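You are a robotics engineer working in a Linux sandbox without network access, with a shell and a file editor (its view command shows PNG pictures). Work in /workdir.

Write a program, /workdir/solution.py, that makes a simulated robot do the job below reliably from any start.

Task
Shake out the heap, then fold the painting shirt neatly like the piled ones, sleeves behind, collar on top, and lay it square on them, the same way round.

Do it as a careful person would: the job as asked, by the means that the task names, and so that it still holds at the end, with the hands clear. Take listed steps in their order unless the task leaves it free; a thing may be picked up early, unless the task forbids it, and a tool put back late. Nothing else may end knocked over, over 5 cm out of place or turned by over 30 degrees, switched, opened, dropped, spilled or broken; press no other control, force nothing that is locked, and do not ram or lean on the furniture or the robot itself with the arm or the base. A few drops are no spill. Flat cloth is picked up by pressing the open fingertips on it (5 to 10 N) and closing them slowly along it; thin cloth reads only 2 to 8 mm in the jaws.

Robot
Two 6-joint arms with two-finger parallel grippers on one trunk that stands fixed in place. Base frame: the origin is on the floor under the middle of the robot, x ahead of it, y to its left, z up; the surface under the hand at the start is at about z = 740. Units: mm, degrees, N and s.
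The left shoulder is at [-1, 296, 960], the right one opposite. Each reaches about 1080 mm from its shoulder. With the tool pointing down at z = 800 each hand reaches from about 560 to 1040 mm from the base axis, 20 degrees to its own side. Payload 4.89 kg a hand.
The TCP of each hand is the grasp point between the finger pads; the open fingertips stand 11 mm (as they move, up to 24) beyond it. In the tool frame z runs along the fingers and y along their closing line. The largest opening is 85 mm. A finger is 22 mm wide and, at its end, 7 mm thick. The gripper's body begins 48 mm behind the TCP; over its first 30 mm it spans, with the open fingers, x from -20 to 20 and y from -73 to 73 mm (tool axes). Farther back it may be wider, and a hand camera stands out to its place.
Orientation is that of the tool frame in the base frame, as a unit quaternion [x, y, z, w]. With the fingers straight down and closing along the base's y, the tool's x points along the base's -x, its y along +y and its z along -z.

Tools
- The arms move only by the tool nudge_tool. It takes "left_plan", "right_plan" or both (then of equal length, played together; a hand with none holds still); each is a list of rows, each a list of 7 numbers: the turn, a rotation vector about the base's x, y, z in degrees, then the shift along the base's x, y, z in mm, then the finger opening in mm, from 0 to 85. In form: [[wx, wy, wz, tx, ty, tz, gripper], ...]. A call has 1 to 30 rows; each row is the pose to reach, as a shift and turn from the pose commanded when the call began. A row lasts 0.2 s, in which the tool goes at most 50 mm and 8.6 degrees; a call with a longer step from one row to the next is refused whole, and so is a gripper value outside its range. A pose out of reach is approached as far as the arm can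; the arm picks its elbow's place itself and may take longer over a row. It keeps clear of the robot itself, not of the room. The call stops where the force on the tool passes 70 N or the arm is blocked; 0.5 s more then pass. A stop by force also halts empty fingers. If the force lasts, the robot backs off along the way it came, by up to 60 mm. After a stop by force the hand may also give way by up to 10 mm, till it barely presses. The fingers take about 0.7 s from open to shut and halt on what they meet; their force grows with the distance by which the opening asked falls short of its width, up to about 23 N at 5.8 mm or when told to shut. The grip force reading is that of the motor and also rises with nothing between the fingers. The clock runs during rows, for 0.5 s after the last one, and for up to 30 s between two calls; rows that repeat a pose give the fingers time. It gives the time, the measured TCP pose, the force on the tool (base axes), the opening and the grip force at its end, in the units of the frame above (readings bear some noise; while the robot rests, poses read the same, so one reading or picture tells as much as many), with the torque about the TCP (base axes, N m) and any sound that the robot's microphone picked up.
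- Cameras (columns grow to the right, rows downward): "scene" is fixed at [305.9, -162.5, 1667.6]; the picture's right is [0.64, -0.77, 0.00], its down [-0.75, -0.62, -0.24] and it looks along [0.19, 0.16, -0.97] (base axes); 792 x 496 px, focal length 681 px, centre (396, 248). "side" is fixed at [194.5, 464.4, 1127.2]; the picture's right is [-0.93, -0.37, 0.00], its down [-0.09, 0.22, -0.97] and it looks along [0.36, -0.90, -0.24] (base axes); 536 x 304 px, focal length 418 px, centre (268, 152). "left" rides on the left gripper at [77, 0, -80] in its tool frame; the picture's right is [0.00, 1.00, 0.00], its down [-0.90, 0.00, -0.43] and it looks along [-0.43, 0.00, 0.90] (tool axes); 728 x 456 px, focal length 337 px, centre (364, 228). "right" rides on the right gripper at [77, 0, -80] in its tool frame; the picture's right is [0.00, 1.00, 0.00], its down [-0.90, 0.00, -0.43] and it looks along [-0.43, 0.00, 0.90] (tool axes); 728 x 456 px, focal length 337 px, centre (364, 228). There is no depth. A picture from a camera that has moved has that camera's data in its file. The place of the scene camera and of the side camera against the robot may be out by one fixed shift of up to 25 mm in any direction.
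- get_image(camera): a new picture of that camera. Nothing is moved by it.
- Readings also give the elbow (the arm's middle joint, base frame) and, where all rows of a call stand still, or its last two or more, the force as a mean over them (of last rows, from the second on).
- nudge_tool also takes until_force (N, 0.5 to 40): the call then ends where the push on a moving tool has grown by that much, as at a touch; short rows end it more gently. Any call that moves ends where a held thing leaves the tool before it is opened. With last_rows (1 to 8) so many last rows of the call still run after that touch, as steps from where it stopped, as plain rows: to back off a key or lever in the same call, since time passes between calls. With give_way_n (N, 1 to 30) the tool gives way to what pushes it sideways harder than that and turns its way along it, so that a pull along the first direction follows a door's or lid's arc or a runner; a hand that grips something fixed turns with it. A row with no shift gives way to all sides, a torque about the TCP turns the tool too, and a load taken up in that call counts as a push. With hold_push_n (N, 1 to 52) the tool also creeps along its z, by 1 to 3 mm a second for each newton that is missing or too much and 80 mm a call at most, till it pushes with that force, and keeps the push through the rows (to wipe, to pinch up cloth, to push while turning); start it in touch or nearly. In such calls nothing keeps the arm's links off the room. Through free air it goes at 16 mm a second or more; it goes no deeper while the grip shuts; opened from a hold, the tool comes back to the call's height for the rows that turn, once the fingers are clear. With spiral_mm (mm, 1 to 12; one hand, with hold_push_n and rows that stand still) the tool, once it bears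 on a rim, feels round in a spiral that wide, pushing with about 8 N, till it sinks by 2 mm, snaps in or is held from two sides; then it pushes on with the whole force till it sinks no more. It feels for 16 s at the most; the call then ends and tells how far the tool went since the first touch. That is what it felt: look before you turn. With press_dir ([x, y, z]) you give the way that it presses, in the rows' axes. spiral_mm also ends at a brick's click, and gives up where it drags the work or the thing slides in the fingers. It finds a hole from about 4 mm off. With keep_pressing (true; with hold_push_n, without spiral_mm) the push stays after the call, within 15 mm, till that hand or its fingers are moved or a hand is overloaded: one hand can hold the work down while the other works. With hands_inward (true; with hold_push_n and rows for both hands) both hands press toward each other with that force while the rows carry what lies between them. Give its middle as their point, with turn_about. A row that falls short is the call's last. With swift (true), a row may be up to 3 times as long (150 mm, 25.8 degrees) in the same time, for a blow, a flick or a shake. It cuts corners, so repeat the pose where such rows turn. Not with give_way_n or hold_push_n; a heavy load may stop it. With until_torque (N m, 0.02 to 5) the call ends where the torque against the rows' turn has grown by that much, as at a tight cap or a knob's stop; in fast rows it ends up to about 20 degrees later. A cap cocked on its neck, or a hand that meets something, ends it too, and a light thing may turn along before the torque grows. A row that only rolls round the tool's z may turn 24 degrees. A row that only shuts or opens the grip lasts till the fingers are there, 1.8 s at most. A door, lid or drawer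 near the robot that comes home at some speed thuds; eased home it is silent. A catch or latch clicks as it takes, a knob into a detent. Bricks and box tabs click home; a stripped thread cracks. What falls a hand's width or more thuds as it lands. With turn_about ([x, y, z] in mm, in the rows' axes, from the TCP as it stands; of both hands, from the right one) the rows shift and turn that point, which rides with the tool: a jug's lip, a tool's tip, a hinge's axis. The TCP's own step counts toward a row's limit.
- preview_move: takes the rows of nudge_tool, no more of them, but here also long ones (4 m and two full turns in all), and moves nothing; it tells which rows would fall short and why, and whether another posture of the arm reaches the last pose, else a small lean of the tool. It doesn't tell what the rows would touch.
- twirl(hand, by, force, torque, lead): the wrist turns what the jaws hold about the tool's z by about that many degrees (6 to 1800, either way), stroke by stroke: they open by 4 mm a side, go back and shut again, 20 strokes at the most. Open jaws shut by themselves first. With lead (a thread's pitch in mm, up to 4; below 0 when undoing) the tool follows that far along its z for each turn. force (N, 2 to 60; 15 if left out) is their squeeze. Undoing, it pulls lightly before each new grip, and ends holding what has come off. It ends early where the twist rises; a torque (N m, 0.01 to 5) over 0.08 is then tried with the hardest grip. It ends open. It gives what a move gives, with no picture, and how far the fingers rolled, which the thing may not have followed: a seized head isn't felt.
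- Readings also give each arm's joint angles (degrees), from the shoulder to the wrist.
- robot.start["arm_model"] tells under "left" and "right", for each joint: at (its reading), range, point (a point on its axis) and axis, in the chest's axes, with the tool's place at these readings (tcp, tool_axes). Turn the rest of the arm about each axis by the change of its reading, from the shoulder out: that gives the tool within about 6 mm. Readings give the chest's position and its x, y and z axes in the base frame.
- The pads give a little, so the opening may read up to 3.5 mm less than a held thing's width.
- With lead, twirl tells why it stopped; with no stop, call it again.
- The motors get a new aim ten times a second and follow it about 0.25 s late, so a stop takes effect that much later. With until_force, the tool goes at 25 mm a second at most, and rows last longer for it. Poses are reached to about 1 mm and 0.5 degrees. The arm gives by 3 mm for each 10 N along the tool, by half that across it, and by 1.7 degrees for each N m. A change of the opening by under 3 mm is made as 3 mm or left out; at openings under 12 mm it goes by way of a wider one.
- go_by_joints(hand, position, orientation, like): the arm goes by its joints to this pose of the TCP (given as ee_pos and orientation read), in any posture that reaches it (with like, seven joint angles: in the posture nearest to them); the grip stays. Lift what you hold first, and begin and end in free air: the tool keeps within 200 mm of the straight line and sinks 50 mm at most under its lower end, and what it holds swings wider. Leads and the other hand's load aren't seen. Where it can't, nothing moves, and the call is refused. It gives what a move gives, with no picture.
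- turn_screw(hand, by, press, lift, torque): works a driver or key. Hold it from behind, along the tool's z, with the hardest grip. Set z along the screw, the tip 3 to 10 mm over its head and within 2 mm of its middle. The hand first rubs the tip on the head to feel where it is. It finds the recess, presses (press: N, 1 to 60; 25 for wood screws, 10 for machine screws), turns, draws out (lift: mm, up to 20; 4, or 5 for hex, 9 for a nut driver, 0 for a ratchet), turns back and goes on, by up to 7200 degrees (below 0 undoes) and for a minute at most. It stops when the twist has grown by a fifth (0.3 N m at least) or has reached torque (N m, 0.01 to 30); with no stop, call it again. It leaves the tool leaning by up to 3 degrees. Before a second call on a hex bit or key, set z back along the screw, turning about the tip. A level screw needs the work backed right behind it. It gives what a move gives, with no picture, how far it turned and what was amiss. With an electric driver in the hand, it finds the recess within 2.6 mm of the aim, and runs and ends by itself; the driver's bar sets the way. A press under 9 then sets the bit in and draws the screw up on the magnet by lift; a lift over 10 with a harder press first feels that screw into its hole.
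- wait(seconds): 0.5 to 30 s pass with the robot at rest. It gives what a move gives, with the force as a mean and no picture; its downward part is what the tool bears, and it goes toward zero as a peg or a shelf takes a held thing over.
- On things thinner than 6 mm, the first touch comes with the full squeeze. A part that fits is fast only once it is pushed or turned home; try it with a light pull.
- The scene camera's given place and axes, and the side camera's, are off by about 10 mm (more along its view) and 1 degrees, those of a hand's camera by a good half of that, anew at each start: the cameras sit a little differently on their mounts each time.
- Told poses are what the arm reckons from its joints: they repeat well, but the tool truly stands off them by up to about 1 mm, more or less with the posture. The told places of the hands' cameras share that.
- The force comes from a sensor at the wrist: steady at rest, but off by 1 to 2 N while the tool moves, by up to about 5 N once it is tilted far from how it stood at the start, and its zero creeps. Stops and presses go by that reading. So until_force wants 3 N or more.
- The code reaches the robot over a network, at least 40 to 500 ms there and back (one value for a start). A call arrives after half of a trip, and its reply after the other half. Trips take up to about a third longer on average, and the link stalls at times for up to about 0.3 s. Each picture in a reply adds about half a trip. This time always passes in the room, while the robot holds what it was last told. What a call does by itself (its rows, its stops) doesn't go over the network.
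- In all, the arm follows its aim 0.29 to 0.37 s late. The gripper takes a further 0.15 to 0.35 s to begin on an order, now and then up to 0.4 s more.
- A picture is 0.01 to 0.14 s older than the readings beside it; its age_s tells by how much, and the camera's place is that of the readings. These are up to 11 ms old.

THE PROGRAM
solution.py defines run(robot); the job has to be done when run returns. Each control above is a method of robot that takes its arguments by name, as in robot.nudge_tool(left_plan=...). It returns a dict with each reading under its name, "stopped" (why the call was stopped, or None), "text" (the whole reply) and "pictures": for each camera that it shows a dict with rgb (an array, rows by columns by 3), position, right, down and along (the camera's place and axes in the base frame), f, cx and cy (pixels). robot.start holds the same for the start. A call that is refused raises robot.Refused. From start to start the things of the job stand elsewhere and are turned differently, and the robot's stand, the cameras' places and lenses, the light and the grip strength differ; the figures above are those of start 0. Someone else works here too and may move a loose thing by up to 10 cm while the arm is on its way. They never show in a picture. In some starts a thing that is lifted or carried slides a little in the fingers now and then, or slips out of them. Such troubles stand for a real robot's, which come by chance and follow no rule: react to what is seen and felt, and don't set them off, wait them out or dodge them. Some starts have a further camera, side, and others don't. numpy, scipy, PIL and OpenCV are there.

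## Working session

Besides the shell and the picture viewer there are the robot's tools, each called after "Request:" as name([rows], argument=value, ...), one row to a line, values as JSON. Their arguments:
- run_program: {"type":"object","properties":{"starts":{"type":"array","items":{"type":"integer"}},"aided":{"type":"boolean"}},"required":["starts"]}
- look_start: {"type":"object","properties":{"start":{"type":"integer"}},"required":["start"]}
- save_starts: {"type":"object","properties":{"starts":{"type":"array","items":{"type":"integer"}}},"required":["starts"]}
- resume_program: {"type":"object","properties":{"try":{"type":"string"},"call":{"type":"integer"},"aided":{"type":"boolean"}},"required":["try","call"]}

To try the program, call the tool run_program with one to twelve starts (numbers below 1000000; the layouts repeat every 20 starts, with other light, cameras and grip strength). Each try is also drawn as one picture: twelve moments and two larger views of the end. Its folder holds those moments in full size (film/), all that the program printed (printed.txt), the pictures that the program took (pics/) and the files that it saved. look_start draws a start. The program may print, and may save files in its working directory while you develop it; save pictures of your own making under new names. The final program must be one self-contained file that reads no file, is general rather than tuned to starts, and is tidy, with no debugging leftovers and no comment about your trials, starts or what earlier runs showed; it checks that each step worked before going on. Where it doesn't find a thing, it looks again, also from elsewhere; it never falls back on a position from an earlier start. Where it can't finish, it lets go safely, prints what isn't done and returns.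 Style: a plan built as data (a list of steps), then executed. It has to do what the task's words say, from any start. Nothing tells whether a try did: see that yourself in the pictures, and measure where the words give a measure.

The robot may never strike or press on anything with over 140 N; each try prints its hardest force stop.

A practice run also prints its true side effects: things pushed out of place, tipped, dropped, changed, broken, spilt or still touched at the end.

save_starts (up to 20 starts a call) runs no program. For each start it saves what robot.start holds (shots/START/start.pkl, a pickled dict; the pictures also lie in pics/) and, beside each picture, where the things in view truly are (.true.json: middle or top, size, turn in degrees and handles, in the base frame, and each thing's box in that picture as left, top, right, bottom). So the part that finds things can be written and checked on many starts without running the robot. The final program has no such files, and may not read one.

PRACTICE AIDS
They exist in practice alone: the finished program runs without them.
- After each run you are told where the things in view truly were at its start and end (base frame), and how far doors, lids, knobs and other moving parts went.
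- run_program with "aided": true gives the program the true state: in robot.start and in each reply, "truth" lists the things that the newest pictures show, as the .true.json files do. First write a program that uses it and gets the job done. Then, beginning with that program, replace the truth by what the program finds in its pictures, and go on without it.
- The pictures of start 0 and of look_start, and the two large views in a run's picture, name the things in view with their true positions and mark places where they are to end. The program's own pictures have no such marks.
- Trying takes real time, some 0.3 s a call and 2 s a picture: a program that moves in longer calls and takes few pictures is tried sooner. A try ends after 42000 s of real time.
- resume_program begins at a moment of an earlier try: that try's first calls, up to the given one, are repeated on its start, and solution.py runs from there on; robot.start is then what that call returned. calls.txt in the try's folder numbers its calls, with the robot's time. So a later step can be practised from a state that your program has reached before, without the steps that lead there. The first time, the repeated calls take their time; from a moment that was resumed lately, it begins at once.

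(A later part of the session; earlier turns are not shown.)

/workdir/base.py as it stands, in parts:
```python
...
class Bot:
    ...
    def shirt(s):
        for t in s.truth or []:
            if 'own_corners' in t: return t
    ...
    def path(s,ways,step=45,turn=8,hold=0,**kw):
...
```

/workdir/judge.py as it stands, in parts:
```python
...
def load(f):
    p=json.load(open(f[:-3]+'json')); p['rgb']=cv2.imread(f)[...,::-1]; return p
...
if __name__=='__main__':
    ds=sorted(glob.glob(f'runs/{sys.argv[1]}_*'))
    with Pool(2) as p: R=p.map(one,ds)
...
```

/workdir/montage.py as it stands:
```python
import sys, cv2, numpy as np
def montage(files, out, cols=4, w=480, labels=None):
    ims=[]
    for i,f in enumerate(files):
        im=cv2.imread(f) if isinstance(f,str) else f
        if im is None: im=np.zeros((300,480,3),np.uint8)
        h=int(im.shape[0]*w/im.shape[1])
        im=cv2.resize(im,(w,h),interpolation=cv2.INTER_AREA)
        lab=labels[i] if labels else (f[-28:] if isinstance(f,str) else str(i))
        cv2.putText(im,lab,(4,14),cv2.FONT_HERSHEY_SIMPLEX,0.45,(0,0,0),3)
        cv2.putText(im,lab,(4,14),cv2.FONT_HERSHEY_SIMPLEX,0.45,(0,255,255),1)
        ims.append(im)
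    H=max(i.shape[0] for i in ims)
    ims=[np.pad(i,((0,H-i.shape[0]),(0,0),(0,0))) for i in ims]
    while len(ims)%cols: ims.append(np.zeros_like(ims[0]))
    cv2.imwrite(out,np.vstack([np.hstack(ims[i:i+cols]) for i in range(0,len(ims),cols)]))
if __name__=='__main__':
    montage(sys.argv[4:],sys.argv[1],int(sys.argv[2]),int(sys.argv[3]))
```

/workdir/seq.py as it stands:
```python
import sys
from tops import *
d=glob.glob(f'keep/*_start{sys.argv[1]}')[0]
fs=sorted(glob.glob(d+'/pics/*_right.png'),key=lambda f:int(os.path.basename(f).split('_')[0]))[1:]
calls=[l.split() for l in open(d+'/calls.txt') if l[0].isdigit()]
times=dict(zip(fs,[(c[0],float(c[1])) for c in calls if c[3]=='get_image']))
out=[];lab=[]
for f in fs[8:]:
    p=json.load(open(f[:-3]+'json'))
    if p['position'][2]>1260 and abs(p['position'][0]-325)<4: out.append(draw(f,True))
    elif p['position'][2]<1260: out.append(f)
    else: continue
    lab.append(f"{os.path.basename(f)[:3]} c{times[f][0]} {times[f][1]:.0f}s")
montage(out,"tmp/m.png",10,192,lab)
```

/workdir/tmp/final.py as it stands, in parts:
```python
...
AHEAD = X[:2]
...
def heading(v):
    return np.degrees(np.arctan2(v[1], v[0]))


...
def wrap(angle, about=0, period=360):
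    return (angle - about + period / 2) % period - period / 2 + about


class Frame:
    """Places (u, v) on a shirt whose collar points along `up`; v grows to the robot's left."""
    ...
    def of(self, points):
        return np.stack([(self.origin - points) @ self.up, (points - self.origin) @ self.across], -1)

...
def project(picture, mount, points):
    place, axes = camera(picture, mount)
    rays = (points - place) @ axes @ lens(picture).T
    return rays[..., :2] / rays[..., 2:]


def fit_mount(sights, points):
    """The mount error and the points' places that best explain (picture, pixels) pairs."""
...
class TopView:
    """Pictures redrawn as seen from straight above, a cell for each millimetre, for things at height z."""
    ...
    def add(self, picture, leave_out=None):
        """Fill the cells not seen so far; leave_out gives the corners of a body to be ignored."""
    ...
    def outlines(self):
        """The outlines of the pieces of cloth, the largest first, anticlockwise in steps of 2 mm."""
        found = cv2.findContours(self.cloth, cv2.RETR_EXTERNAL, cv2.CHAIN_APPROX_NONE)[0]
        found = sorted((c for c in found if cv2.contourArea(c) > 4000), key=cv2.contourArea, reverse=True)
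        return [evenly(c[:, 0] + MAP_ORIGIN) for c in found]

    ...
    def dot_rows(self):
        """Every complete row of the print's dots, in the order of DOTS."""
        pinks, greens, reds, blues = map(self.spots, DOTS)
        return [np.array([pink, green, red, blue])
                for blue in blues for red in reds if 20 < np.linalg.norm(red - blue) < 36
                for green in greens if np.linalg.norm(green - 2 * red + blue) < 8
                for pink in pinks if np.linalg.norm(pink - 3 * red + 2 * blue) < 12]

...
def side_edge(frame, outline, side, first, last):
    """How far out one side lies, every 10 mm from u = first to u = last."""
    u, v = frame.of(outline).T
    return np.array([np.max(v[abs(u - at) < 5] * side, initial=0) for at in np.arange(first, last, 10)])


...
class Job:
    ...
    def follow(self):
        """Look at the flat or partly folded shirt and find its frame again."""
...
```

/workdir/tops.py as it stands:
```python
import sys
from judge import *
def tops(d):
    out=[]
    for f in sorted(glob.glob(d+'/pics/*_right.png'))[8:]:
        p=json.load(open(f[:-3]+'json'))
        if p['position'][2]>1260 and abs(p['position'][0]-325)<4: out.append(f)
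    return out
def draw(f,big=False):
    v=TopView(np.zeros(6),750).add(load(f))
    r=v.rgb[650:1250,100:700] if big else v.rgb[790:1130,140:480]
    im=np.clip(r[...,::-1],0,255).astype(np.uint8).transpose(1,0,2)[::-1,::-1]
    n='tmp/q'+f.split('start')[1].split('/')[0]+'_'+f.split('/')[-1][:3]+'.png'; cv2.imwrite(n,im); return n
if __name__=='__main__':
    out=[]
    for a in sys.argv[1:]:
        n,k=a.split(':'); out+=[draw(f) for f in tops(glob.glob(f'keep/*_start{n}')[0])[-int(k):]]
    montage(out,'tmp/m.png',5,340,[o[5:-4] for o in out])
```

Request:
run_program(starts=[9000,9024,9045,9069,9090,9112,9133,9156,9177,9199,9211,9238], aided=false)

```text
start 9000: the program ran to its end; ended at 353 s after 192 calls; force stops 0; side effects: none; picture: runs/044_start9000/film.png
truly, at the start (base frame, mm): yellow painting shirt middle [467.0, -179.0, 772.0], its own corners (two of the hem, then the upper outer ends) [[546.0, -174.0, 741.0], [474.0, -183.0, 741.0], [418.0, -81.0, 741.0], [522.0, -256.0, 741.0]], the middle of its top edge [383.0, -157.0, 745.0], 20% lying open; folded painting shirt middle [446.0, -648.0, 771.0], turned -104.0 degrees; folded painting shirt middle [456.0, -648.0, 750.0], turned -107.0 degrees
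truly, at the end (base frame, mm): yellow painting shirt middle [434.0, -633.0, 795.0], its own corners (two of the hem, then the upper outer ends) [[529.0, -632.0, 793.0], [502.0, -713.0, 797.0], [422.0, -670.0, 792.0], [450.0, -592.0, 790.0]], the middle of its top edge [536.0, -670.0, 783.0], 27% lying open; folded painting shirt middle [452.0, -648.0, 771.0], turned -106.0 degrees; folded painting shirt middle [459.0, -650.0, 750.0], turned -107.0 degrees

start 9024: the program ran to its end; ended at 368 s after 187 calls; force stops 0; side effects: none; picture: runs/044_start9024/film.png
truly, at the start (base frame, mm): yellow painting shirt middle [417.0, -129.0, 772.0], its own corners (two of the hem, then the upper outer ends) [[496.0, -124.0, 741.0], [424.0, -133.0, 741.0], [368.0, -31.0, 741.0], [472.0, -206.0, 741.0]], the middle of its top edge [333.0, -107.0, 745.0], 20% lying open; folded painting shirt middle [355.0, -460.0, 771.0], turned -85.0 degrees; folded painting shirt middle [367.0, -452.0, 750.0], turned -87.0 degrees
truly, at the end (base frame, mm): yellow painting shirt middle [337.0, -456.0, 795.0], its own corners (two of the hem, then the upper outer ends) [[431.0, -413.0, 793.0], [442.0, -484.0, 788.0], [342.0, -479.0, 798.0], [333.0, -414.0, 790.0]], the middle of its top edge [447.0, -445.0, 784.0], 27% lying open; folded painting shirt middle [357.0, -460.0, 771.0], turned -85.0 degrees; folded painting shirt middle [369.0, -452.0, 750.0], turned -87.0 degrees

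start 9045: the program ran to its end; ended at 228 s after 153 calls; force stops 0; side effects: none; picture: runs/044_start9045/film.png
truly, at the start (base frame, mm): yellow painting shirt middle [473.0, -211.0, 772.0], its own corners (two of the hem, then the upper outer ends) [[394.0, -215.0, 741.0], [466.0, -207.0, 741.0], [523.0, -309.0, 741.0], [418.0, -134.0, 741.0]], the middle of its top edge [557.0, -233.0, 745.0], 20% lying open; folded painting shirt middle [466.0, -688.0, 771.0], turned -114.0 degrees; folded painting shirt middle [475.0, -684.0, 750.0], turned -117.0 degrees
truly, at the end (base frame, mm): yellow painting shirt middle [481.0, -681.0, 795.0], its own corners (two of the hem, then the upper outer ends) [[581.0, -697.0, 791.0], [559.0, -748.0, 790.0], [477.0, -724.0, 795.0], [481.0, -648.0, 790.0]], the middle of its top edge [580.0, -722.0, 786.0], 27% lying open; folded painting shirt middle [484.0, -689.0, 771.0], turned -110.0 degrees; folded painting shirt middle [492.0, -689.0, 750.0], turned -111.0 degrees

start 9069: the program ran to its end; ended at 335 s after 179 calls; force stops 0; side effects: none; picture: runs/044_start9069/film.png
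truly, at the start (base frame, mm): yellow painting shirt middle [417.0, -129.0, 772.0], its own corners (two of the hem, then the upper outer ends) [[496.0, -125.0, 741.0], [424.0, -133.0, 741.0], [368.0, -31.0, 741.0], [472.0, -206.0, 741.0]], the middle of its top edge [333.0, -107.0, 745.0], 20% lying open; folded painting shirt middle [329.0, -493.0, 771.0], turned -82.0 degrees; folded painting shirt middle [341.0, -483.0, 750.0], turned -85.0 degrees
truly, at the end (base frame, mm): yellow painting shirt middle [312.0, -490.0, 795.0], its own corners (two of the hem, then the upper outer ends) [[385.0, -423.0, 792.0], [398.0, -517.0, 791.0], [330.0, -538.0, 790.0], [312.0, -459.0, 789.0]], the middle of its top edge [424.0, -480.0, 783.0], 27% lying open; folded painting shirt middle [334.0, -492.0, 771.0], turned -84.0 degrees; folded painting shirt middle [345.0, -483.0, 750.0], turned -86.0 degrees

start 9090: the program ran to its end; ended at 246 s after 147 calls; force stops 0; side effects: none; picture: runs/044_start9090/film.png
truly, at the start (base frame, mm): yellow painting shirt middle [423.0, -111.0, 772.0], its own corners (two of the hem, then the upper outer ends) [[344.0, -115.0, 741.0], [416.0, -107.0, 741.0], [472.0, -209.0, 741.0], [368.0, -34.0, 741.0]], the middle of its top edge [507.0, -133.0, 745.0], 20% lying open; folded painting shirt middle [385.0, -490.0, 771.0], turned -105.0 degrees; folded painting shirt middle [394.0, -490.0, 750.0], turned -108.0 degrees
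truly, at the end (base frame, mm): yellow painting shirt middle [378.0, -487.0, 795.0], its own corners (two of the hem, then the upper outer ends) [[474.0, -469.0, 792.0], [448.0, -540.0, 793.0], [381.0, -527.0, 798.0], [396.0, -455.0, 792.0]], the middle of its top edge [485.0, -507.0, 783.0], 27% lying open; folded painting shirt middle [386.0, -488.0, 771.0], turned -102.0 degrees; folded painting shirt middle [394.0, -493.0, 750.0], turned -103.0 degrees

start 9112: the program ran to its end; ended at 206 s after 124 calls; force stops 0; side effects: none; picture: runs/044_start9112/film.png
truly, at the start (base frame, mm): yellow painting shirt middle [423.0, -61.0, 772.0], its own corners (two of the hem, then the upper outer ends) [[344.0, -65.0, 741.0], [416.0, -57.0, 741.0], [472.0, -159.0, 741.0], [368.0, 16.0, 741.0]], the middle of its top edge [507.0, -83.0, 745.0], 20% lying open; folded painting shirt middle [400.0, -414.0, 771.0], turned -95.0 degrees; folded painting shirt middle [410.0, -416.0, 750.0], turned -98.0 degrees; washing tub middle [848.0, 15.0, 1405.0], turned -90.0 degrees
truly, at the end (base frame, mm): yellow painting shirt middle [392.0, -414.0, 795.0], its own corners (two of the hem, then the upper outer ends) [[492.0, -377.0, 792.0], [474.0, -449.0, 792.0], [396.0, -454.0, 791.0], [397.0, -370.0, 791.0]], the middle of its top edge [498.0, -427.0, 783.0], 28% lying open; folded painting shirt middle [402.0, -414.0, 771.0], turned -95.0 degrees; folded painting shirt middle [412.0, -416.0, 750.0], turned -98.0 degrees

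start 9133: the program ran to its end; ended at 236 s after 131 calls; force stops 0; side effects: none; picture: runs/044_start9133/film.png
truly, at the start (base frame, mm): yellow painting shirt middle [423.0, -111.0, 772.0], its own corners (two of the hem, then the upper outer ends) [[344.0, -115.0, 741.0], [416.0, -107.0, 741.0], [472.0, -209.0, 741.0], [368.0, -34.0, 741.0]], the middle of its top edge [507.0, -133.0, 745.0], 20% lying open; folded painting shirt middle [356.0, -521.0, 771.0], turned -69.0 degrees; folded painting shirt middle [364.0, -512.0, 750.0], turned -72.0 degrees
truly, at the end (base frame, mm): yellow painting shirt middle [338.0, -519.0, 796.0], its own corners (two of the hem, then the upper outer ends) [[418.0, -460.0, 797.0], [438.0, -518.0, 793.0], [339.0, -569.0, 799.0], [334.0, -490.0, 797.0]], the middle of its top edge [441.0, -486.0, 787.0], 27% lying open; folded painting shirt middle [359.0, -519.0, 771.0], turned -70.0 degrees; folded painting shirt middle [367.0, -511.0, 750.0], turned -72.0 degrees

start 9156: the program ran to its end; ended at 327 s after 182 calls; force stops 0; side effects: none; picture: runs/044_start9156/film.png
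truly, at the start (base frame, mm): yellow painting shirt middle [417.0, -129.0, 772.0], its own corners (two of the hem, then the upper outer ends) [[496.0, -125.0, 741.0], [424.0, -133.0, 741.0], [368.0, -31.0, 741.0], [472.0, -206.0, 741.0]], the middle of its top edge [333.0, -107.0, 745.0], 20% lying open; folded painting shirt middle [416.0, -637.0, 771.0], turned -98.0 degrees; folded painting shirt middle [426.0, -640.0, 750.0], turned -101.0 degrees
truly, at the end (base frame, mm): yellow painting shirt middle [399.0, -626.0, 794.0], its own corners (two of the hem, then the upper outer ends) [[498.0, -608.0, 789.0], [465.0, -690.0, 793.0], [403.0, -676.0, 790.0], [401.0, -595.0, 799.0]], the middle of its top edge [507.0, -652.0, 783.0], 27% lying open; folded painting shirt middle [421.0, -635.0, 771.0], turned -100.0 degrees; folded painting shirt middle [429.0, -641.0, 750.0], turned -101.0 degrees

start 9177: the program ran to its end; ended at 299 s after 152 calls; force stops 0; side effects: none; picture: runs/044_start9177/film.png
truly, at the start (base frame, mm): yellow painting shirt middle [417.0, -129.0, 772.0], its own corners (two of the hem, then the upper outer ends) [[496.0, -125.0, 741.0], [424.0, -133.0, 741.0], [368.0, -31.0, 741.0], [472.0, -206.0, 741.0]], the middle of its top edge [333.0, -107.0, 745.0], 20% lying open; folded painting shirt middle [358.0, -544.0, 771.0], turned -75.0 degrees; folded painting shirt middle [368.0, -532.0, 750.0], turned -77.0 degrees
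truly, at the end (base frame, mm): yellow painting shirt middle [339.0, -556.0, 795.0], its own corners (two of the hem, then the upper outer ends) [[422.0, -482.0, 786.0], [433.0, -561.0, 790.0], [351.0, -598.0, 799.0], [325.0, -519.0, 790.0]], the middle of its top edge [442.0, -523.0, 783.0], 27% lying open; folded painting shirt middle [365.0, -543.0, 771.0], turned -75.0 degrees; folded painting shirt middle [374.0, -531.0, 750.0], turned -77.0 degrees

start 9199: the program ran to its end; ended at 297 s after 182 calls; force stops 0; side effects: none; picture: runs/044_start9199/film.png
truly, at the start (base frame, mm): yellow painting shirt middle [417.0, -229.0, 772.0], its own corners (two of the hem, then the upper outer ends) [[496.0, -224.0, 741.0], [424.0, -233.0, 741.0], [368.0, -131.0, 741.0], [472.0, -306.0, 741.0]], the middle of its top edge [333.0, -207.0, 745.0], 20% lying open; folded painting shirt middle [374.0, -635.0, 771.0], turned -118.0 degrees; folded painting shirt middle [383.0, -632.0, 750.0], turned -120.0 degrees
truly, at the end (base frame, mm): yellow painting shirt middle [376.0, -628.0, 795.0], its own corners (two of the hem, then the upper outer ends) [[483.0, -631.0, 791.0], [456.0, -698.0, 795.0], [375.0, -677.0, 793.0], [384.0, -596.0, 799.0]], the middle of its top edge [476.0, -669.0, 790.0], 27% lying open; folded painting shirt middle [388.0, -637.0, 771.0], turned -113.0 degrees; folded painting shirt middle [395.0, -634.0, 750.0], turned -115.0 degrees

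start 9211: the program ran to its end; ended at 215 s after 153 calls; force stops 0; side effects: none; picture: runs/044_start9211/film.png
truly, at the start (base frame, mm): yellow painting shirt middle [423.0, -111.0, 772.0], its own corners (two of the hem, then the upper outer ends) [[344.0, -115.0, 741.0], [416.0, -107.0, 741.0], [472.0, -209.0, 741.0], [368.0, -34.0, 741.0]], the middle of its top edge [507.0, -133.0, 745.0], 20% lying open; folded painting shirt middle [405.0, -538.0, 771.0], turned -121.0 degrees; folded painting shirt middle [414.0, -535.0, 750.0], turned -123.0 degrees
truly, at the end (base frame, mm): yellow painting shirt middle [403.0, -525.0, 795.0], its own corners (two of the hem, then the upper outer ends) [[506.0, -532.0, 796.0], [478.0, -600.0, 791.0], [383.0, -577.0, 791.0], [401.0, -501.0, 794.0]], the middle of its top edge [498.0, -575.0, 783.0], 27% lying open; folded painting shirt middle [419.0, -540.0, 771.0], turned -116.0 degrees; folded painting shirt middle [426.0, -537.0, 750.0], turned -117.0 degrees

start 9238: the program ran to its end; ended at 344 s after 180 calls; force stops 0; side effects: none; picture: runs/044_start9238/film.png
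truly, at the start (base frame, mm): yellow painting shirt middle [417.0, -229.0, 772.0], its own corners (two of the hem, then the upper outer ends) [[496.0, -224.0, 741.0], [424.0, -233.0, 741.0], [368.0, -131.0, 741.0], [472.0, -306.0, 741.0]], the middle of its top edge [333.0, -207.0, 745.0], 20% lying open; folded painting shirt middle [400.0, -629.0, 771.0], turned -80.0 degrees; folded painting shirt middle [411.0, -617.0, 750.0], turned -82.0 degrees
truly, at the end (base frame, mm): yellow painting shirt middle [382.0, -620.0, 795.0], its own corners (two of the hem, then the upper outer ends) [[466.0, -581.0, 790.0], [477.0, -639.0, 788.0], [398.0, -675.0, 796.0], [424.0, -646.0, 802.0]], the middle of its top edge [494.0, -609.0, 783.0], 27% lying open; folded painting shirt middle [398.0, -627.0, 771.0], turned -81.0 degrees; folded painting shirt middle [409.0, -617.0, 750.0], turned -82.0 degrees
```

```bash
cd /workdir && cp solution.py solution_044.py && cp main.py main_v15.py && for d in runs/044_*; do n=${d##*/}; mkdir -p keep/$n/pics; cp $d/pics/*_right.* keep/$n/pics/; cp $d/calls.txt keep/$n/; done; python3 judge.py 044; cp tmp/m.png tmp/j044.png
sed 's/montage(out,"tmp\/m.png",10,192,lab)/montage(out,"tmp\/s_"+sys.argv[1]+".png",15,128,[l.split()[-1] for l in lab])/' seq.py > seq2.py
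for n in 9000 9024 9045 9069 9090 9112 9133 9156 9177 9199 9211 9238; do python3 seq2.py $n; done; python3 - <<'E'
from PIL import Image
ims=[Image.open(f'/workdir/tmp/s_{n}.png') for n in (9000,9024,9045,9069,9090,9112,9133,9156,9177,9199,9211,9238)]
W=max(i.width for i in ims);H=sum(i.height+3 for i in ims)
o=Image.new('RGB',(W,H),(255,0,0));y=0
for i in ims:
    o.paste(i,(0,y));y+=i.height+3
o.save('/workdir/tmp/s_all.png');print(o.size)
E
```

```text
044_start9000 dots +0 +8 turn -3.5 u 5..229 v -85..103 size 224x187 collar 0.69 printed: ''
044_start9024 dots +2 +4 turn -2.4 u 5..226 v -88..98 size 221x185 collar 0.80 printed: ''
044_start9045 dots -11 +7 turn -4.7 u -9..215 v -92..103 size 224x194 collar 0.76 printed: ''
044_start9069 dots -4 +1 turn -3.7 u -0..231 v -89..99 size 231x188 collar 0.75 printed: ''
044_start9090 dots -10 -2 turn -1.4 u 1..218 v -93..90 size 217x184 collar 0.76 printed: ''
044_start9112 dots -10 -3 turn -0.4 u 1..218 v -93..97 size 217x190 collar 0.76 printed: ''
044_start9133 dots +2 +16 turn -6.1 u 5..228 v -85..104 size 223x189 collar 0.67 printed: ''
044_start9156 dots -1 +2 turn -3.1 u 4..228 v -85..98 size 224x183 collar 0.80 printed: ''
044_start9177 dots +1 -11 turn -1.7 u 1..230 v -94..92 size 229x186 collar 0.76 printed: ''
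044_start9199 dots -3 +2 turn +0.8 u 4..221 v -88..93 size 217x181 collar 0.74 printed: ''
044_start9211 dots +2 +8 turn -3.6 u 5..229 v -85..101 size 224x185 collar 0.72 printed: ''
044_start9238 dots -7 +9 turn -3.9 u 1..229 v -85..104 size 228x189 collar 0.75 printed: ''
(1920, 1572)
```

View /workdir/tmp/j044.png

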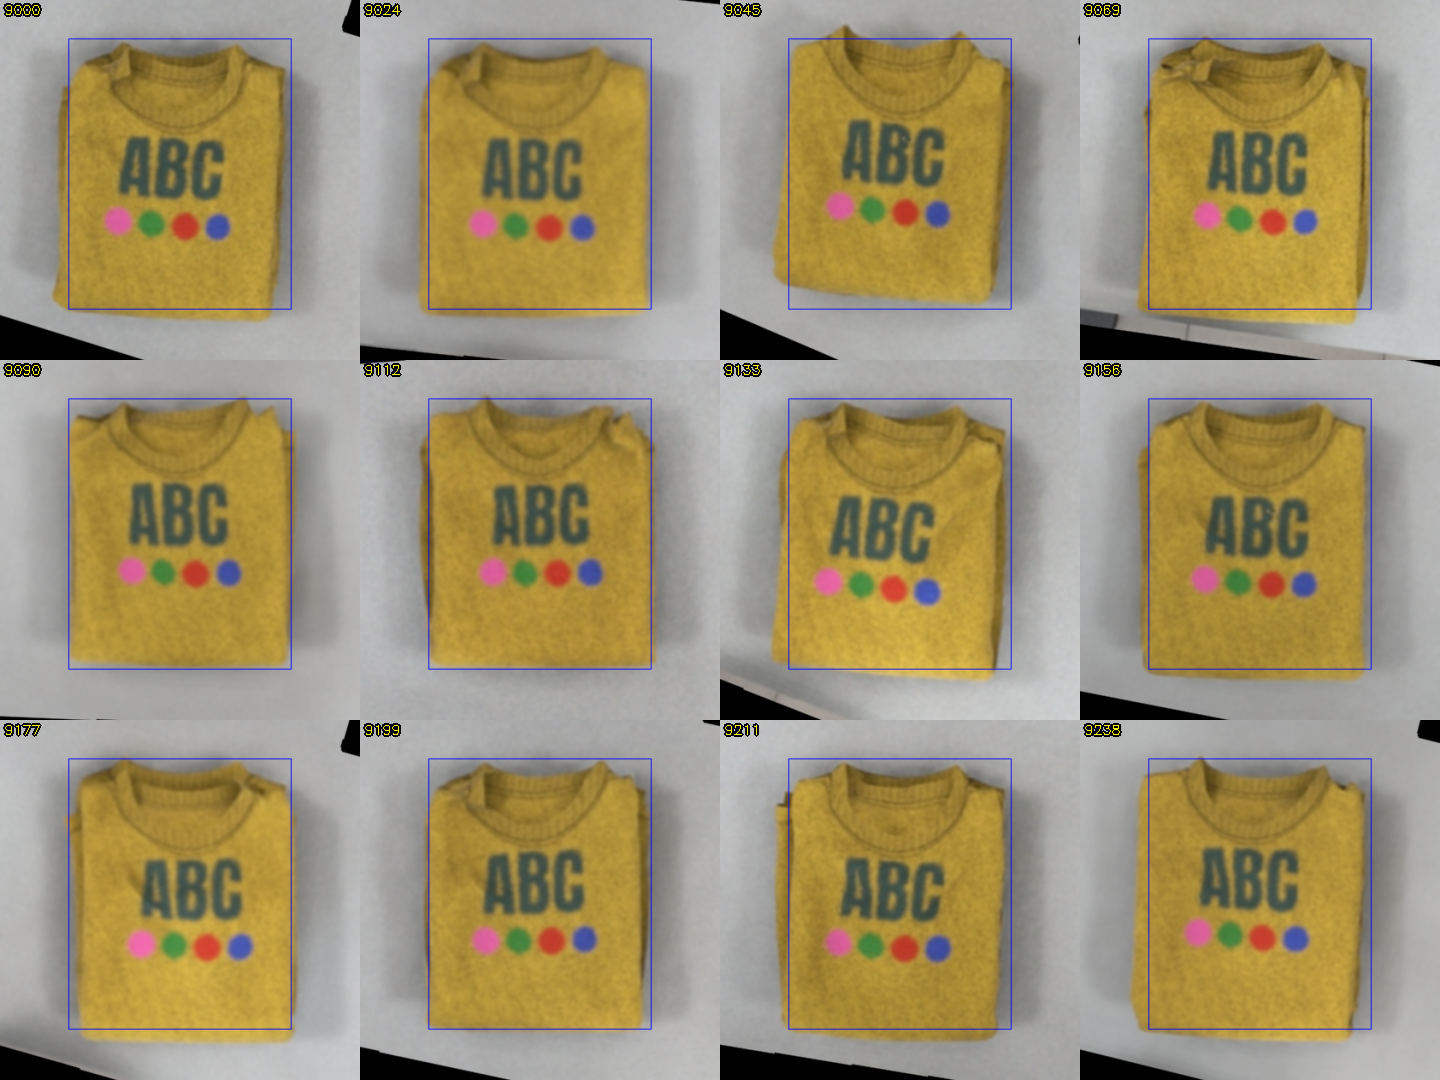

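View /workdir/tmp/s_all.png

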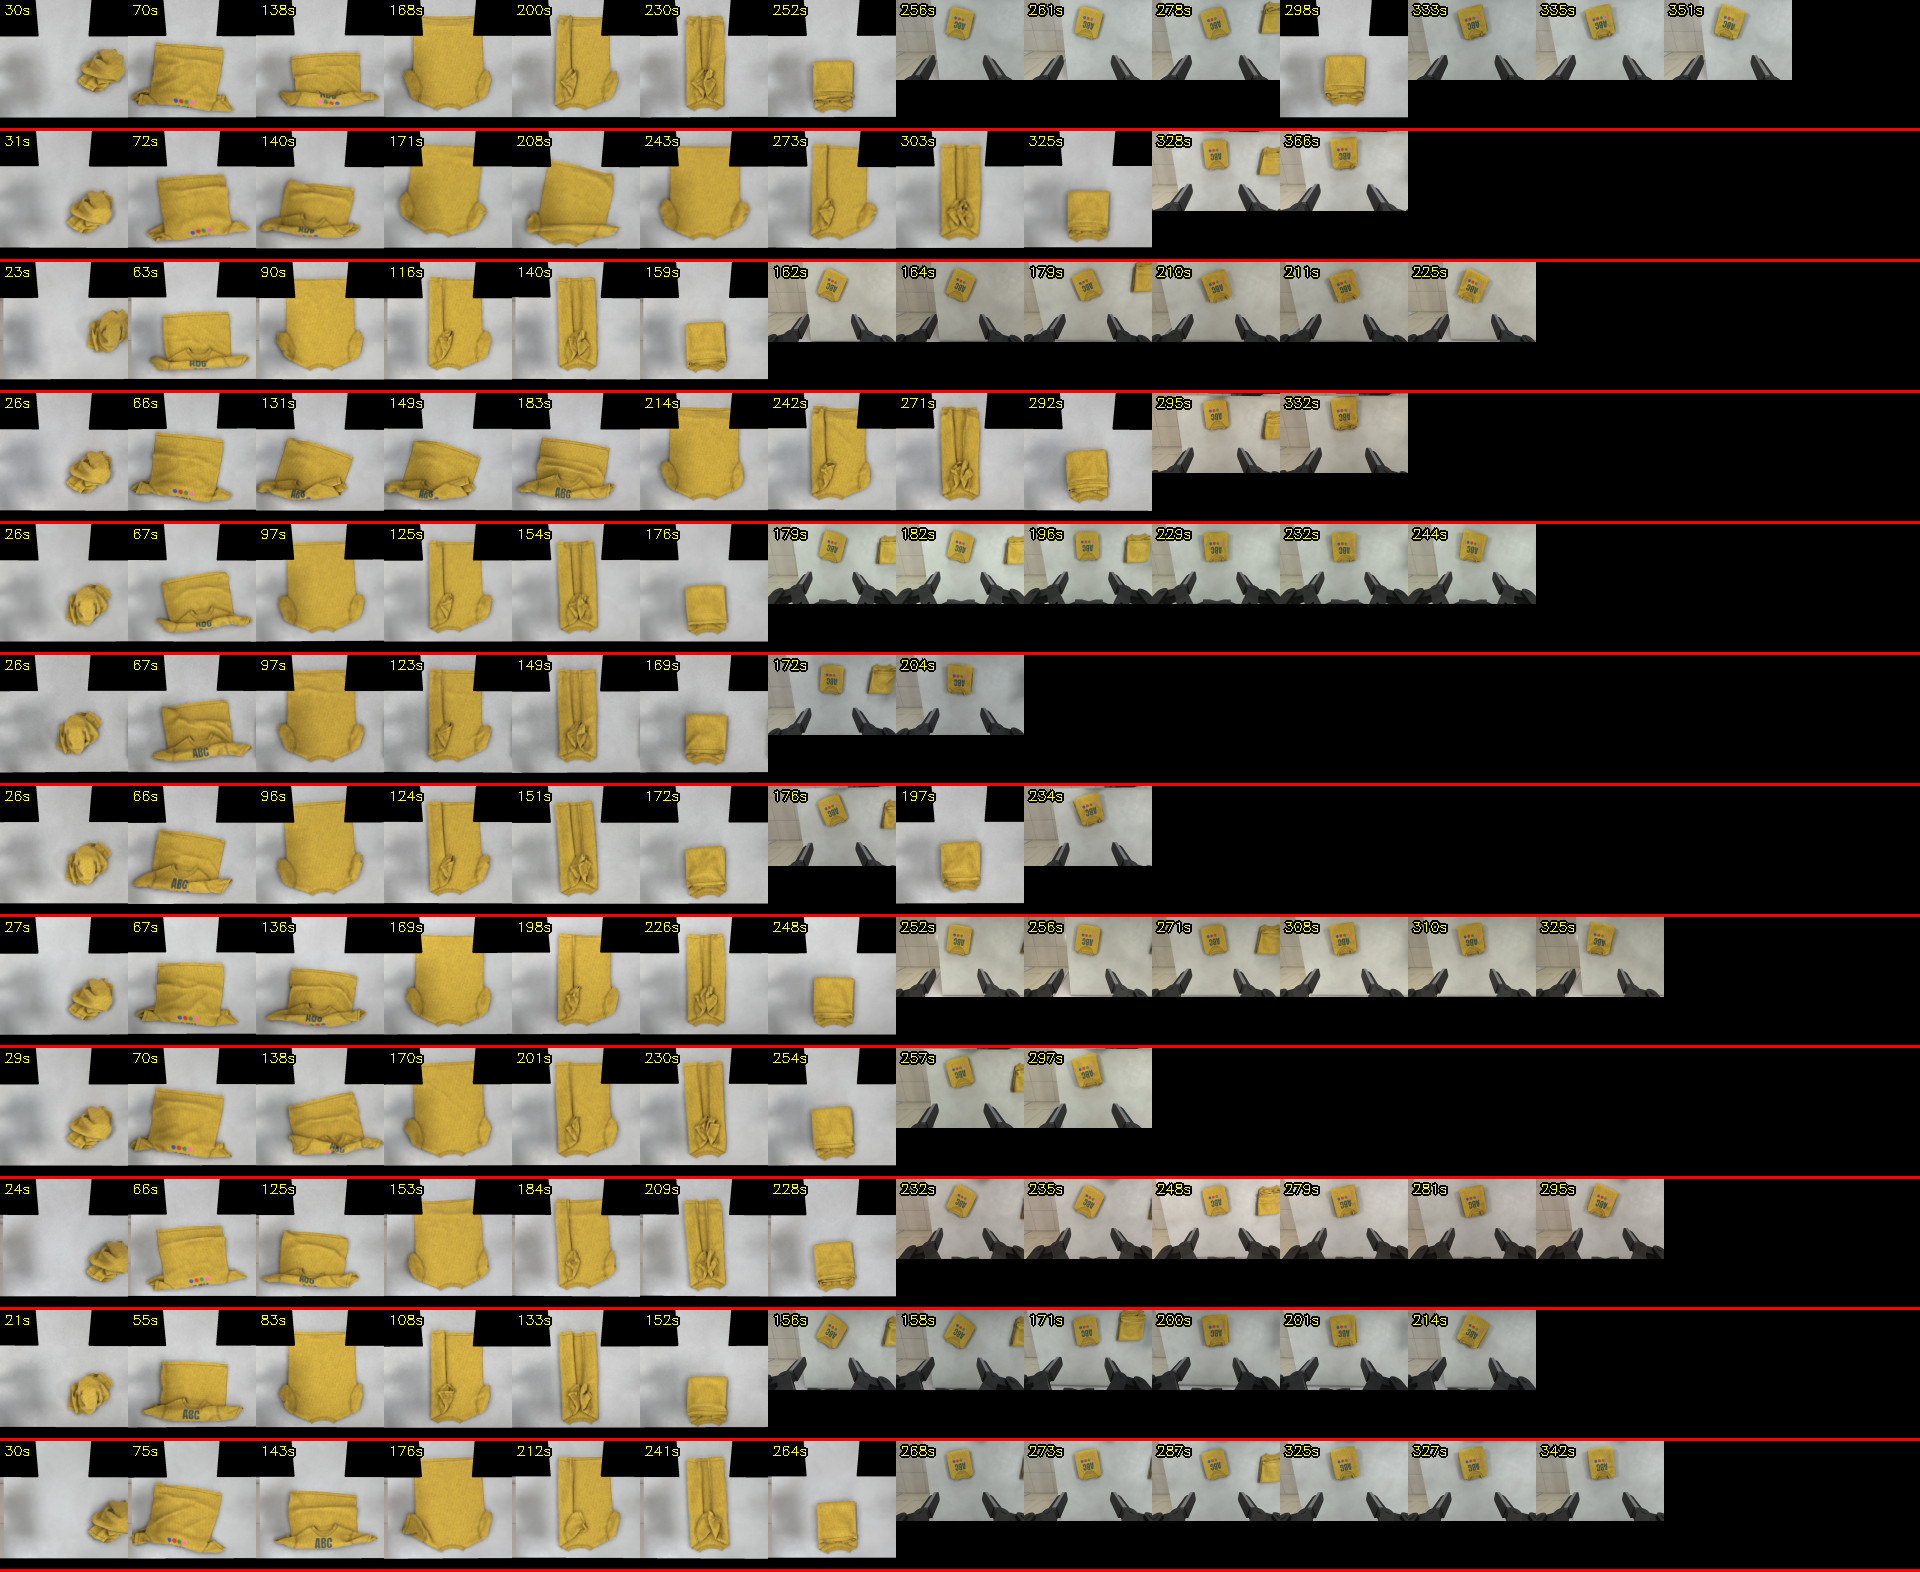

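```bash
cd /workdir && ls keep | cut -c1-3 | sort | uniq -c; for d in keep/*; do [ -f $d/printed.txt ] || touch $d/printed.txt; done; sed "s#glob.glob(f'runs/#glob.glob(f'keep/#" judge.py > judge_k.py; for r in 034 035 036 037 039 040 044; do python3 judge_k.py $r 2>/dev/null; done > tmp/alljudge.txt; python3 - <<'E'
import re,numpy as np,collections
R=[]
for l in open('/workdir/tmp/alljudge.txt'):
    m=re.match(r'(\d+)_start(\d+) dots (\S+) (\S+) turn (\S+) u (\S+)\.\.(\S+) v (\S+)\.\.(\S+)',l)
    if m: R.append([float(x) for x in m.groups()])
R=np.array(R); np.set_printoptions(precision=1,suppress=True,linewidth=150)
print('du dv turn umin umax vmin vmax')
for r in np.unique(R[:,0]): print(int(r),(R[:,0]==r).sum(),R[R[:,0]==r,2:].mean(0),R[R[:,0]==r,2:].std(0))
print('all',R[:,2:].mean(0),R[:,2:].std(0))
for k in range(20): print(k,R[R[:,1]%20==k,4],R[R[:,1]%20==k,3])
E
```

```text
     12 032
     12 033
     12 034
     12 035
     12 036
     12 037
     12 039
     12 040
     12 044
du dv turn umin umax vmin vmax
34 12 [ -0.7   0.6   1.1   3.8 221.7 -94.1  99.4] [4.2 6.2 2.8 1.1 3.7 5.7 2.1]
35 12 [ -0.6   0.8   0.5   0.6 222.8 -96.1 101.4] [6.7 5.1 2.2 6.3 7.7 5.1 2.7]
36 12 [ -0.9   1.6  -0.8   3.1 225.8 -95.6  99.6] [5.  5.  2.1 2.4 6.3 4.8 3.4]
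37 12 [  1.2   2.1   0.1   3.7 230.  -92.8  99.7] [5.5 3.6 2.6 3.  6.  4.3 3.1]
39 12 [ -9.6   0.5  -0.1  -1.  217.3 -92.8  93.8] [5.5 4.8 2.3 4.2 3.8 3.9 3.3]
40 11 [ -5.7  -2.4  -0.2  -0.6 221.3 -91.1  93.7] [6.7 3.6 2.2 4.9 6.4 4.2 3.6]
44 12 [ -3.2   3.4  -2.8   1.9 225.2 -88.5  98.5] [4.8 6.7 1.8 3.8 5.3 3.5 4.6]
all [ -2.7   1.   -0.3   1.7 223.5 -93.   98.1] [6.5 5.4 2.6 4.4 6.9 5.2 4.3]
0 [-2.3 -2.3 -2.6 -3.5] [0. 7. 7. 8.]
1 [-2.2 -1.  -4.3 -2.8] [ 6. -0.  4. -6.]
2 [ 0.4 -4.   2.5] [1. 6. 1.]
3 [ 1.4  2.4 -3.4  0.5] [2. 1. 3. 3.]
4 [ 2.9  2.1  1.5 -2.4] [ 2. -4. -4.  4.]
5 [-2.1 -3.5  1.1 -1.3 -4.7] [10.  7. -2.  1.  7.]
6 [-0.3  1.   2.  -1.6] [ 1.  3. -2. -5.]
7 [-0.4 -0.2 -1.9 -2.7] [ 9. -8.  1.  0.]
8 [ 2.   2.2 -2.   2.4] [-5. -2.  8. -4.]
9 [ 1.3 -3.4  1.9 -1.4 -3.7] [-2.  6. -1.  4.  1.]
10 [ 3.3  4.7 -2.4  2.7 -1.4] [-2. -1.  7. -2. -2.]
11 [ 0.5  1.3  3.1 -3.6] [-4.  0. -1.  8.]
12 [ 1.5 -1.6  2.8 -0.4] [-4.  4. -1. -3.]
13 [-1.  -3.6 -0.2 -3.4 -6.1] [ 9.  4.  3.  8. 16.]
14 [3.  3.3 2.3] [ 2. -2. -8.]
15 [ 3.8  0.5 -0.8 -2.7] [-4. -4.  2. -0.]
16 [ 0.7 -2.3 -0.3 -3.1] [2. 5. 2. 2.]
17 [-3.3  4.1  1.6 -1.7] [  8.   1.  -2. -11.]
18 [ 7.5  1.4  2.5 -1.4 -3.9] [-14. -10.  -1.  -7.   9.]
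19 [ 0.  -2.4  2.2  0.8] [  3.   9. -10.   2.]
```

```bash
cd /workdir && cat > t_bias.py <<'E'
from tops import *
import re
T={}
for l in open('tmp/alljudge.txt'):
    m=re.match(r'(\d+_start\d+) dots (\S+) (\S+) turn (\S+)',l)
    if m: T[m[1]]=(float(m[4]),float(m[3]))
def feat(n):
    d='keep/'+n
    fs=sorted(glob.glob(d+'/pics/*_right.png'),key=lambda f:int(os.path.basename(f).split('_')[0]))[1:]
    m0=np.zeros(6); sights=[]; first=None
    for f in fs[:8]:
        p=load(f)
        if p['position'][2]>1260: continue
        rows=TopView(m0,777).add(p).dot_rows()
        if rows:
            dots=np.c_[min(rows,key=lambda r:r[0,1]),[777]*4]; first=dots if first is None else first
            sights.append((p,project(p,m0,dots)))
    mount,dots,err=fit_mount(sights,first)
    calls=[l.split() for l in open(d+'/calls.txt') if l[0].isdigit()]
    idx=dict(zip(fs,[i for i,c in enumerate(calls) if c[3]=='get_image']))
    ts=tops(d); out=[]
    def fr(f):
        J=Job.__new__(Job); J.open_side=0; J.shirt=Frame(np.zeros(2),-AHEAD)
        J.outline=max(TopView(mount,747).add(load(f)).outlines(),key=lambda o:o[:,1].mean()); J.look=lambda **k:None; J.follow(); return J
    J=fr(ts[-1]); k=-2
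    while fr(ts[k]).length<300: k-=1
    K=fr(ts[k])
    pv=[sum(c[3]=='preview_move' for c in calls[idx[ts[k+i]]:idx[ts[k+i+1]]]) for i in (-3,-2,-1,0)]
    u,v=J.shirt.of(J.outline).T
    e=(abs(v)<70)&(u>120); foldskew=np.degrees(np.polyfit(v[e],u[e],1)[0])
    S=[side_edge(J.shirt,J.outline,s,50,J.length-20) for s in (1,-1)]
    mid=(S[0]-S[1])/2; sideskew=np.degrees(np.polyfit(np.arange(len(mid))*10,mid,1)[0])
    tips=[u[(v*s>5)&(v*s<85)].min() for s in (1,-1)]
    return [int(n[:3]),*T[n],wrap(heading(J.shirt.up)-180),wrap(heading(K.shirt.up)-180),foldskew,sideskew,mid[:4].mean(),tips[0]-tips[1],J.length,K.length,*pv]
if __name__=='__main__':
    with Pool(2) as p: R=np.array(p.map(feat,list(T)))
    np.save('tmp/bias.npy',R)
    np.set_printoptions(precision=2,suppress=True,linewidth=170)
    print('turn dv headJ headK foldskew sideskew mid tips lenJ lenK pv*4')
    for r in np.unique(R[:,0]): print(int(r),R[R[:,0]==r,1:].mean(0))
    print('sd',R[:,1:].std(0)); print('corr',np.corrcoef(R[:,1:].T)[0])
    print(R[R[:,0]==44,1:])
E
python3 t_bias.py
```

```text
turn dv headJ headK foldskew sideskew mid tips lenJ lenK pv*4
34 [  1.14   0.58   2.32   1.22  -0.28  -0.36   1.04   0.49 230.25 432.35   2.     2.     2.     2.08]
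35 [  0.54   0.75   1.54   0.68  -0.35  -0.53   1.37  -0.3  232.06 432.46   2.     2.     2.     2.  ]
36 [ -0.79   1.58   2.22   1.64  -0.86  -0.22   0.73  -0.05 235.76 431.55   2.     2.     2.     2.17]
37 [  0.1    2.08   2.08   1.27  -0.39  -0.5    1.44  -0.41 236.54 433.18   1.92   2.     2.     2.08]
39 [ -0.08   0.5    0.93   0.39  -0.86  -0.4    0.99   0.01 232.94 433.25   2.     2.     2.     2.17]
40 [ -0.15  -2.36   1.24   1.03   0.15  -0.67   1.51   0.06 234.07 431.25   2.     2.     2.     2.09]
44 [ -2.81   3.42   2.54   1.92  -0.06  -0.89   2.17   0.1  234.22 432.88   2.     2.     2.     2.08]
sd [2.61 5.38 2.11 1.54 1.41 1.05 2.26 1.85 4.42 2.42 0.11 0.   0.   0.3 ]
corr [ 1.   -0.62 -0.03 -0.16 -0.06  0.06 -0.07  0.03 -0.08 -0.14 -0.12   nan   nan  0.03]
[[ -3.5    8.    -0.16   0.24  -0.18  -1.61   3.48   1.53 230.31 428.6    2.     2.     2.     2.  ]
 [ -2.4    4.    -0.04  -0.07  -1.45  -0.68   1.63  -3.86 230.6  432.74   2.     2.     2.     2.  ]
 [ -4.7    7.     2.17   1.71  -1.51   0.42  -0.85  -0.03 232.38 432.83   2.     2.     2.     2.  ]
 [ -3.7    1.     4.86   0.89  -0.18  -0.91   2.54   0.31 239.02 429.17   2.     2.     2.     2.  ]
 [ -1.4   -2.     3.86   3.21   0.07   1.24  -2.32  -0.29 234.71 434.4    2.     2.     2.     3.  ]
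 [ -0.4   -3.    -1.35   0.77  -0.21  -1.04   1.84  -0.48 236.77 431.93   2.     2.     2.     2.  ]
 [ -6.1   16.     3.38   2.82   0.52  -2.96   6.55   2.2  227.81 435.14   2.     2.     2.     2.  ]
 [ -3.1    2.     1.05   0.78   1.76  -1.72   3.88   0.34 235.92 433.05   2.     2.     2.     2.  ]
 [ -1.7  -11.     5.29   2.54  -0.18  -1.15   3.27  -0.06 238.04 434.82   2.     2.     2.     2.  ]
 [  0.8    2.     5.51   4.26   0.37   0.51  -0.36   1.2  230.31 428.92   2.     2.     2.     2.  ]
 [ -3.6    8.     2.53   2.52   0.28  -2.11   4.79   0.27 235.43 435.44   2.     2.     2.     2.  ]
 [ -3.9    9.     3.42   3.42   0.01  -0.63   1.59   0.04 239.36 437.52   2.     2.     2.     2.  ]]
numpy/lib/_function_base_impl.py:3065: RuntimeWarning: invalid value encountered in divide
  c /= stddev[:, None]
numpy/lib/_function_base_impl.py:3066: RuntimeWarning: invalid value encountered in divide
  c /= stddev[None, :]
```

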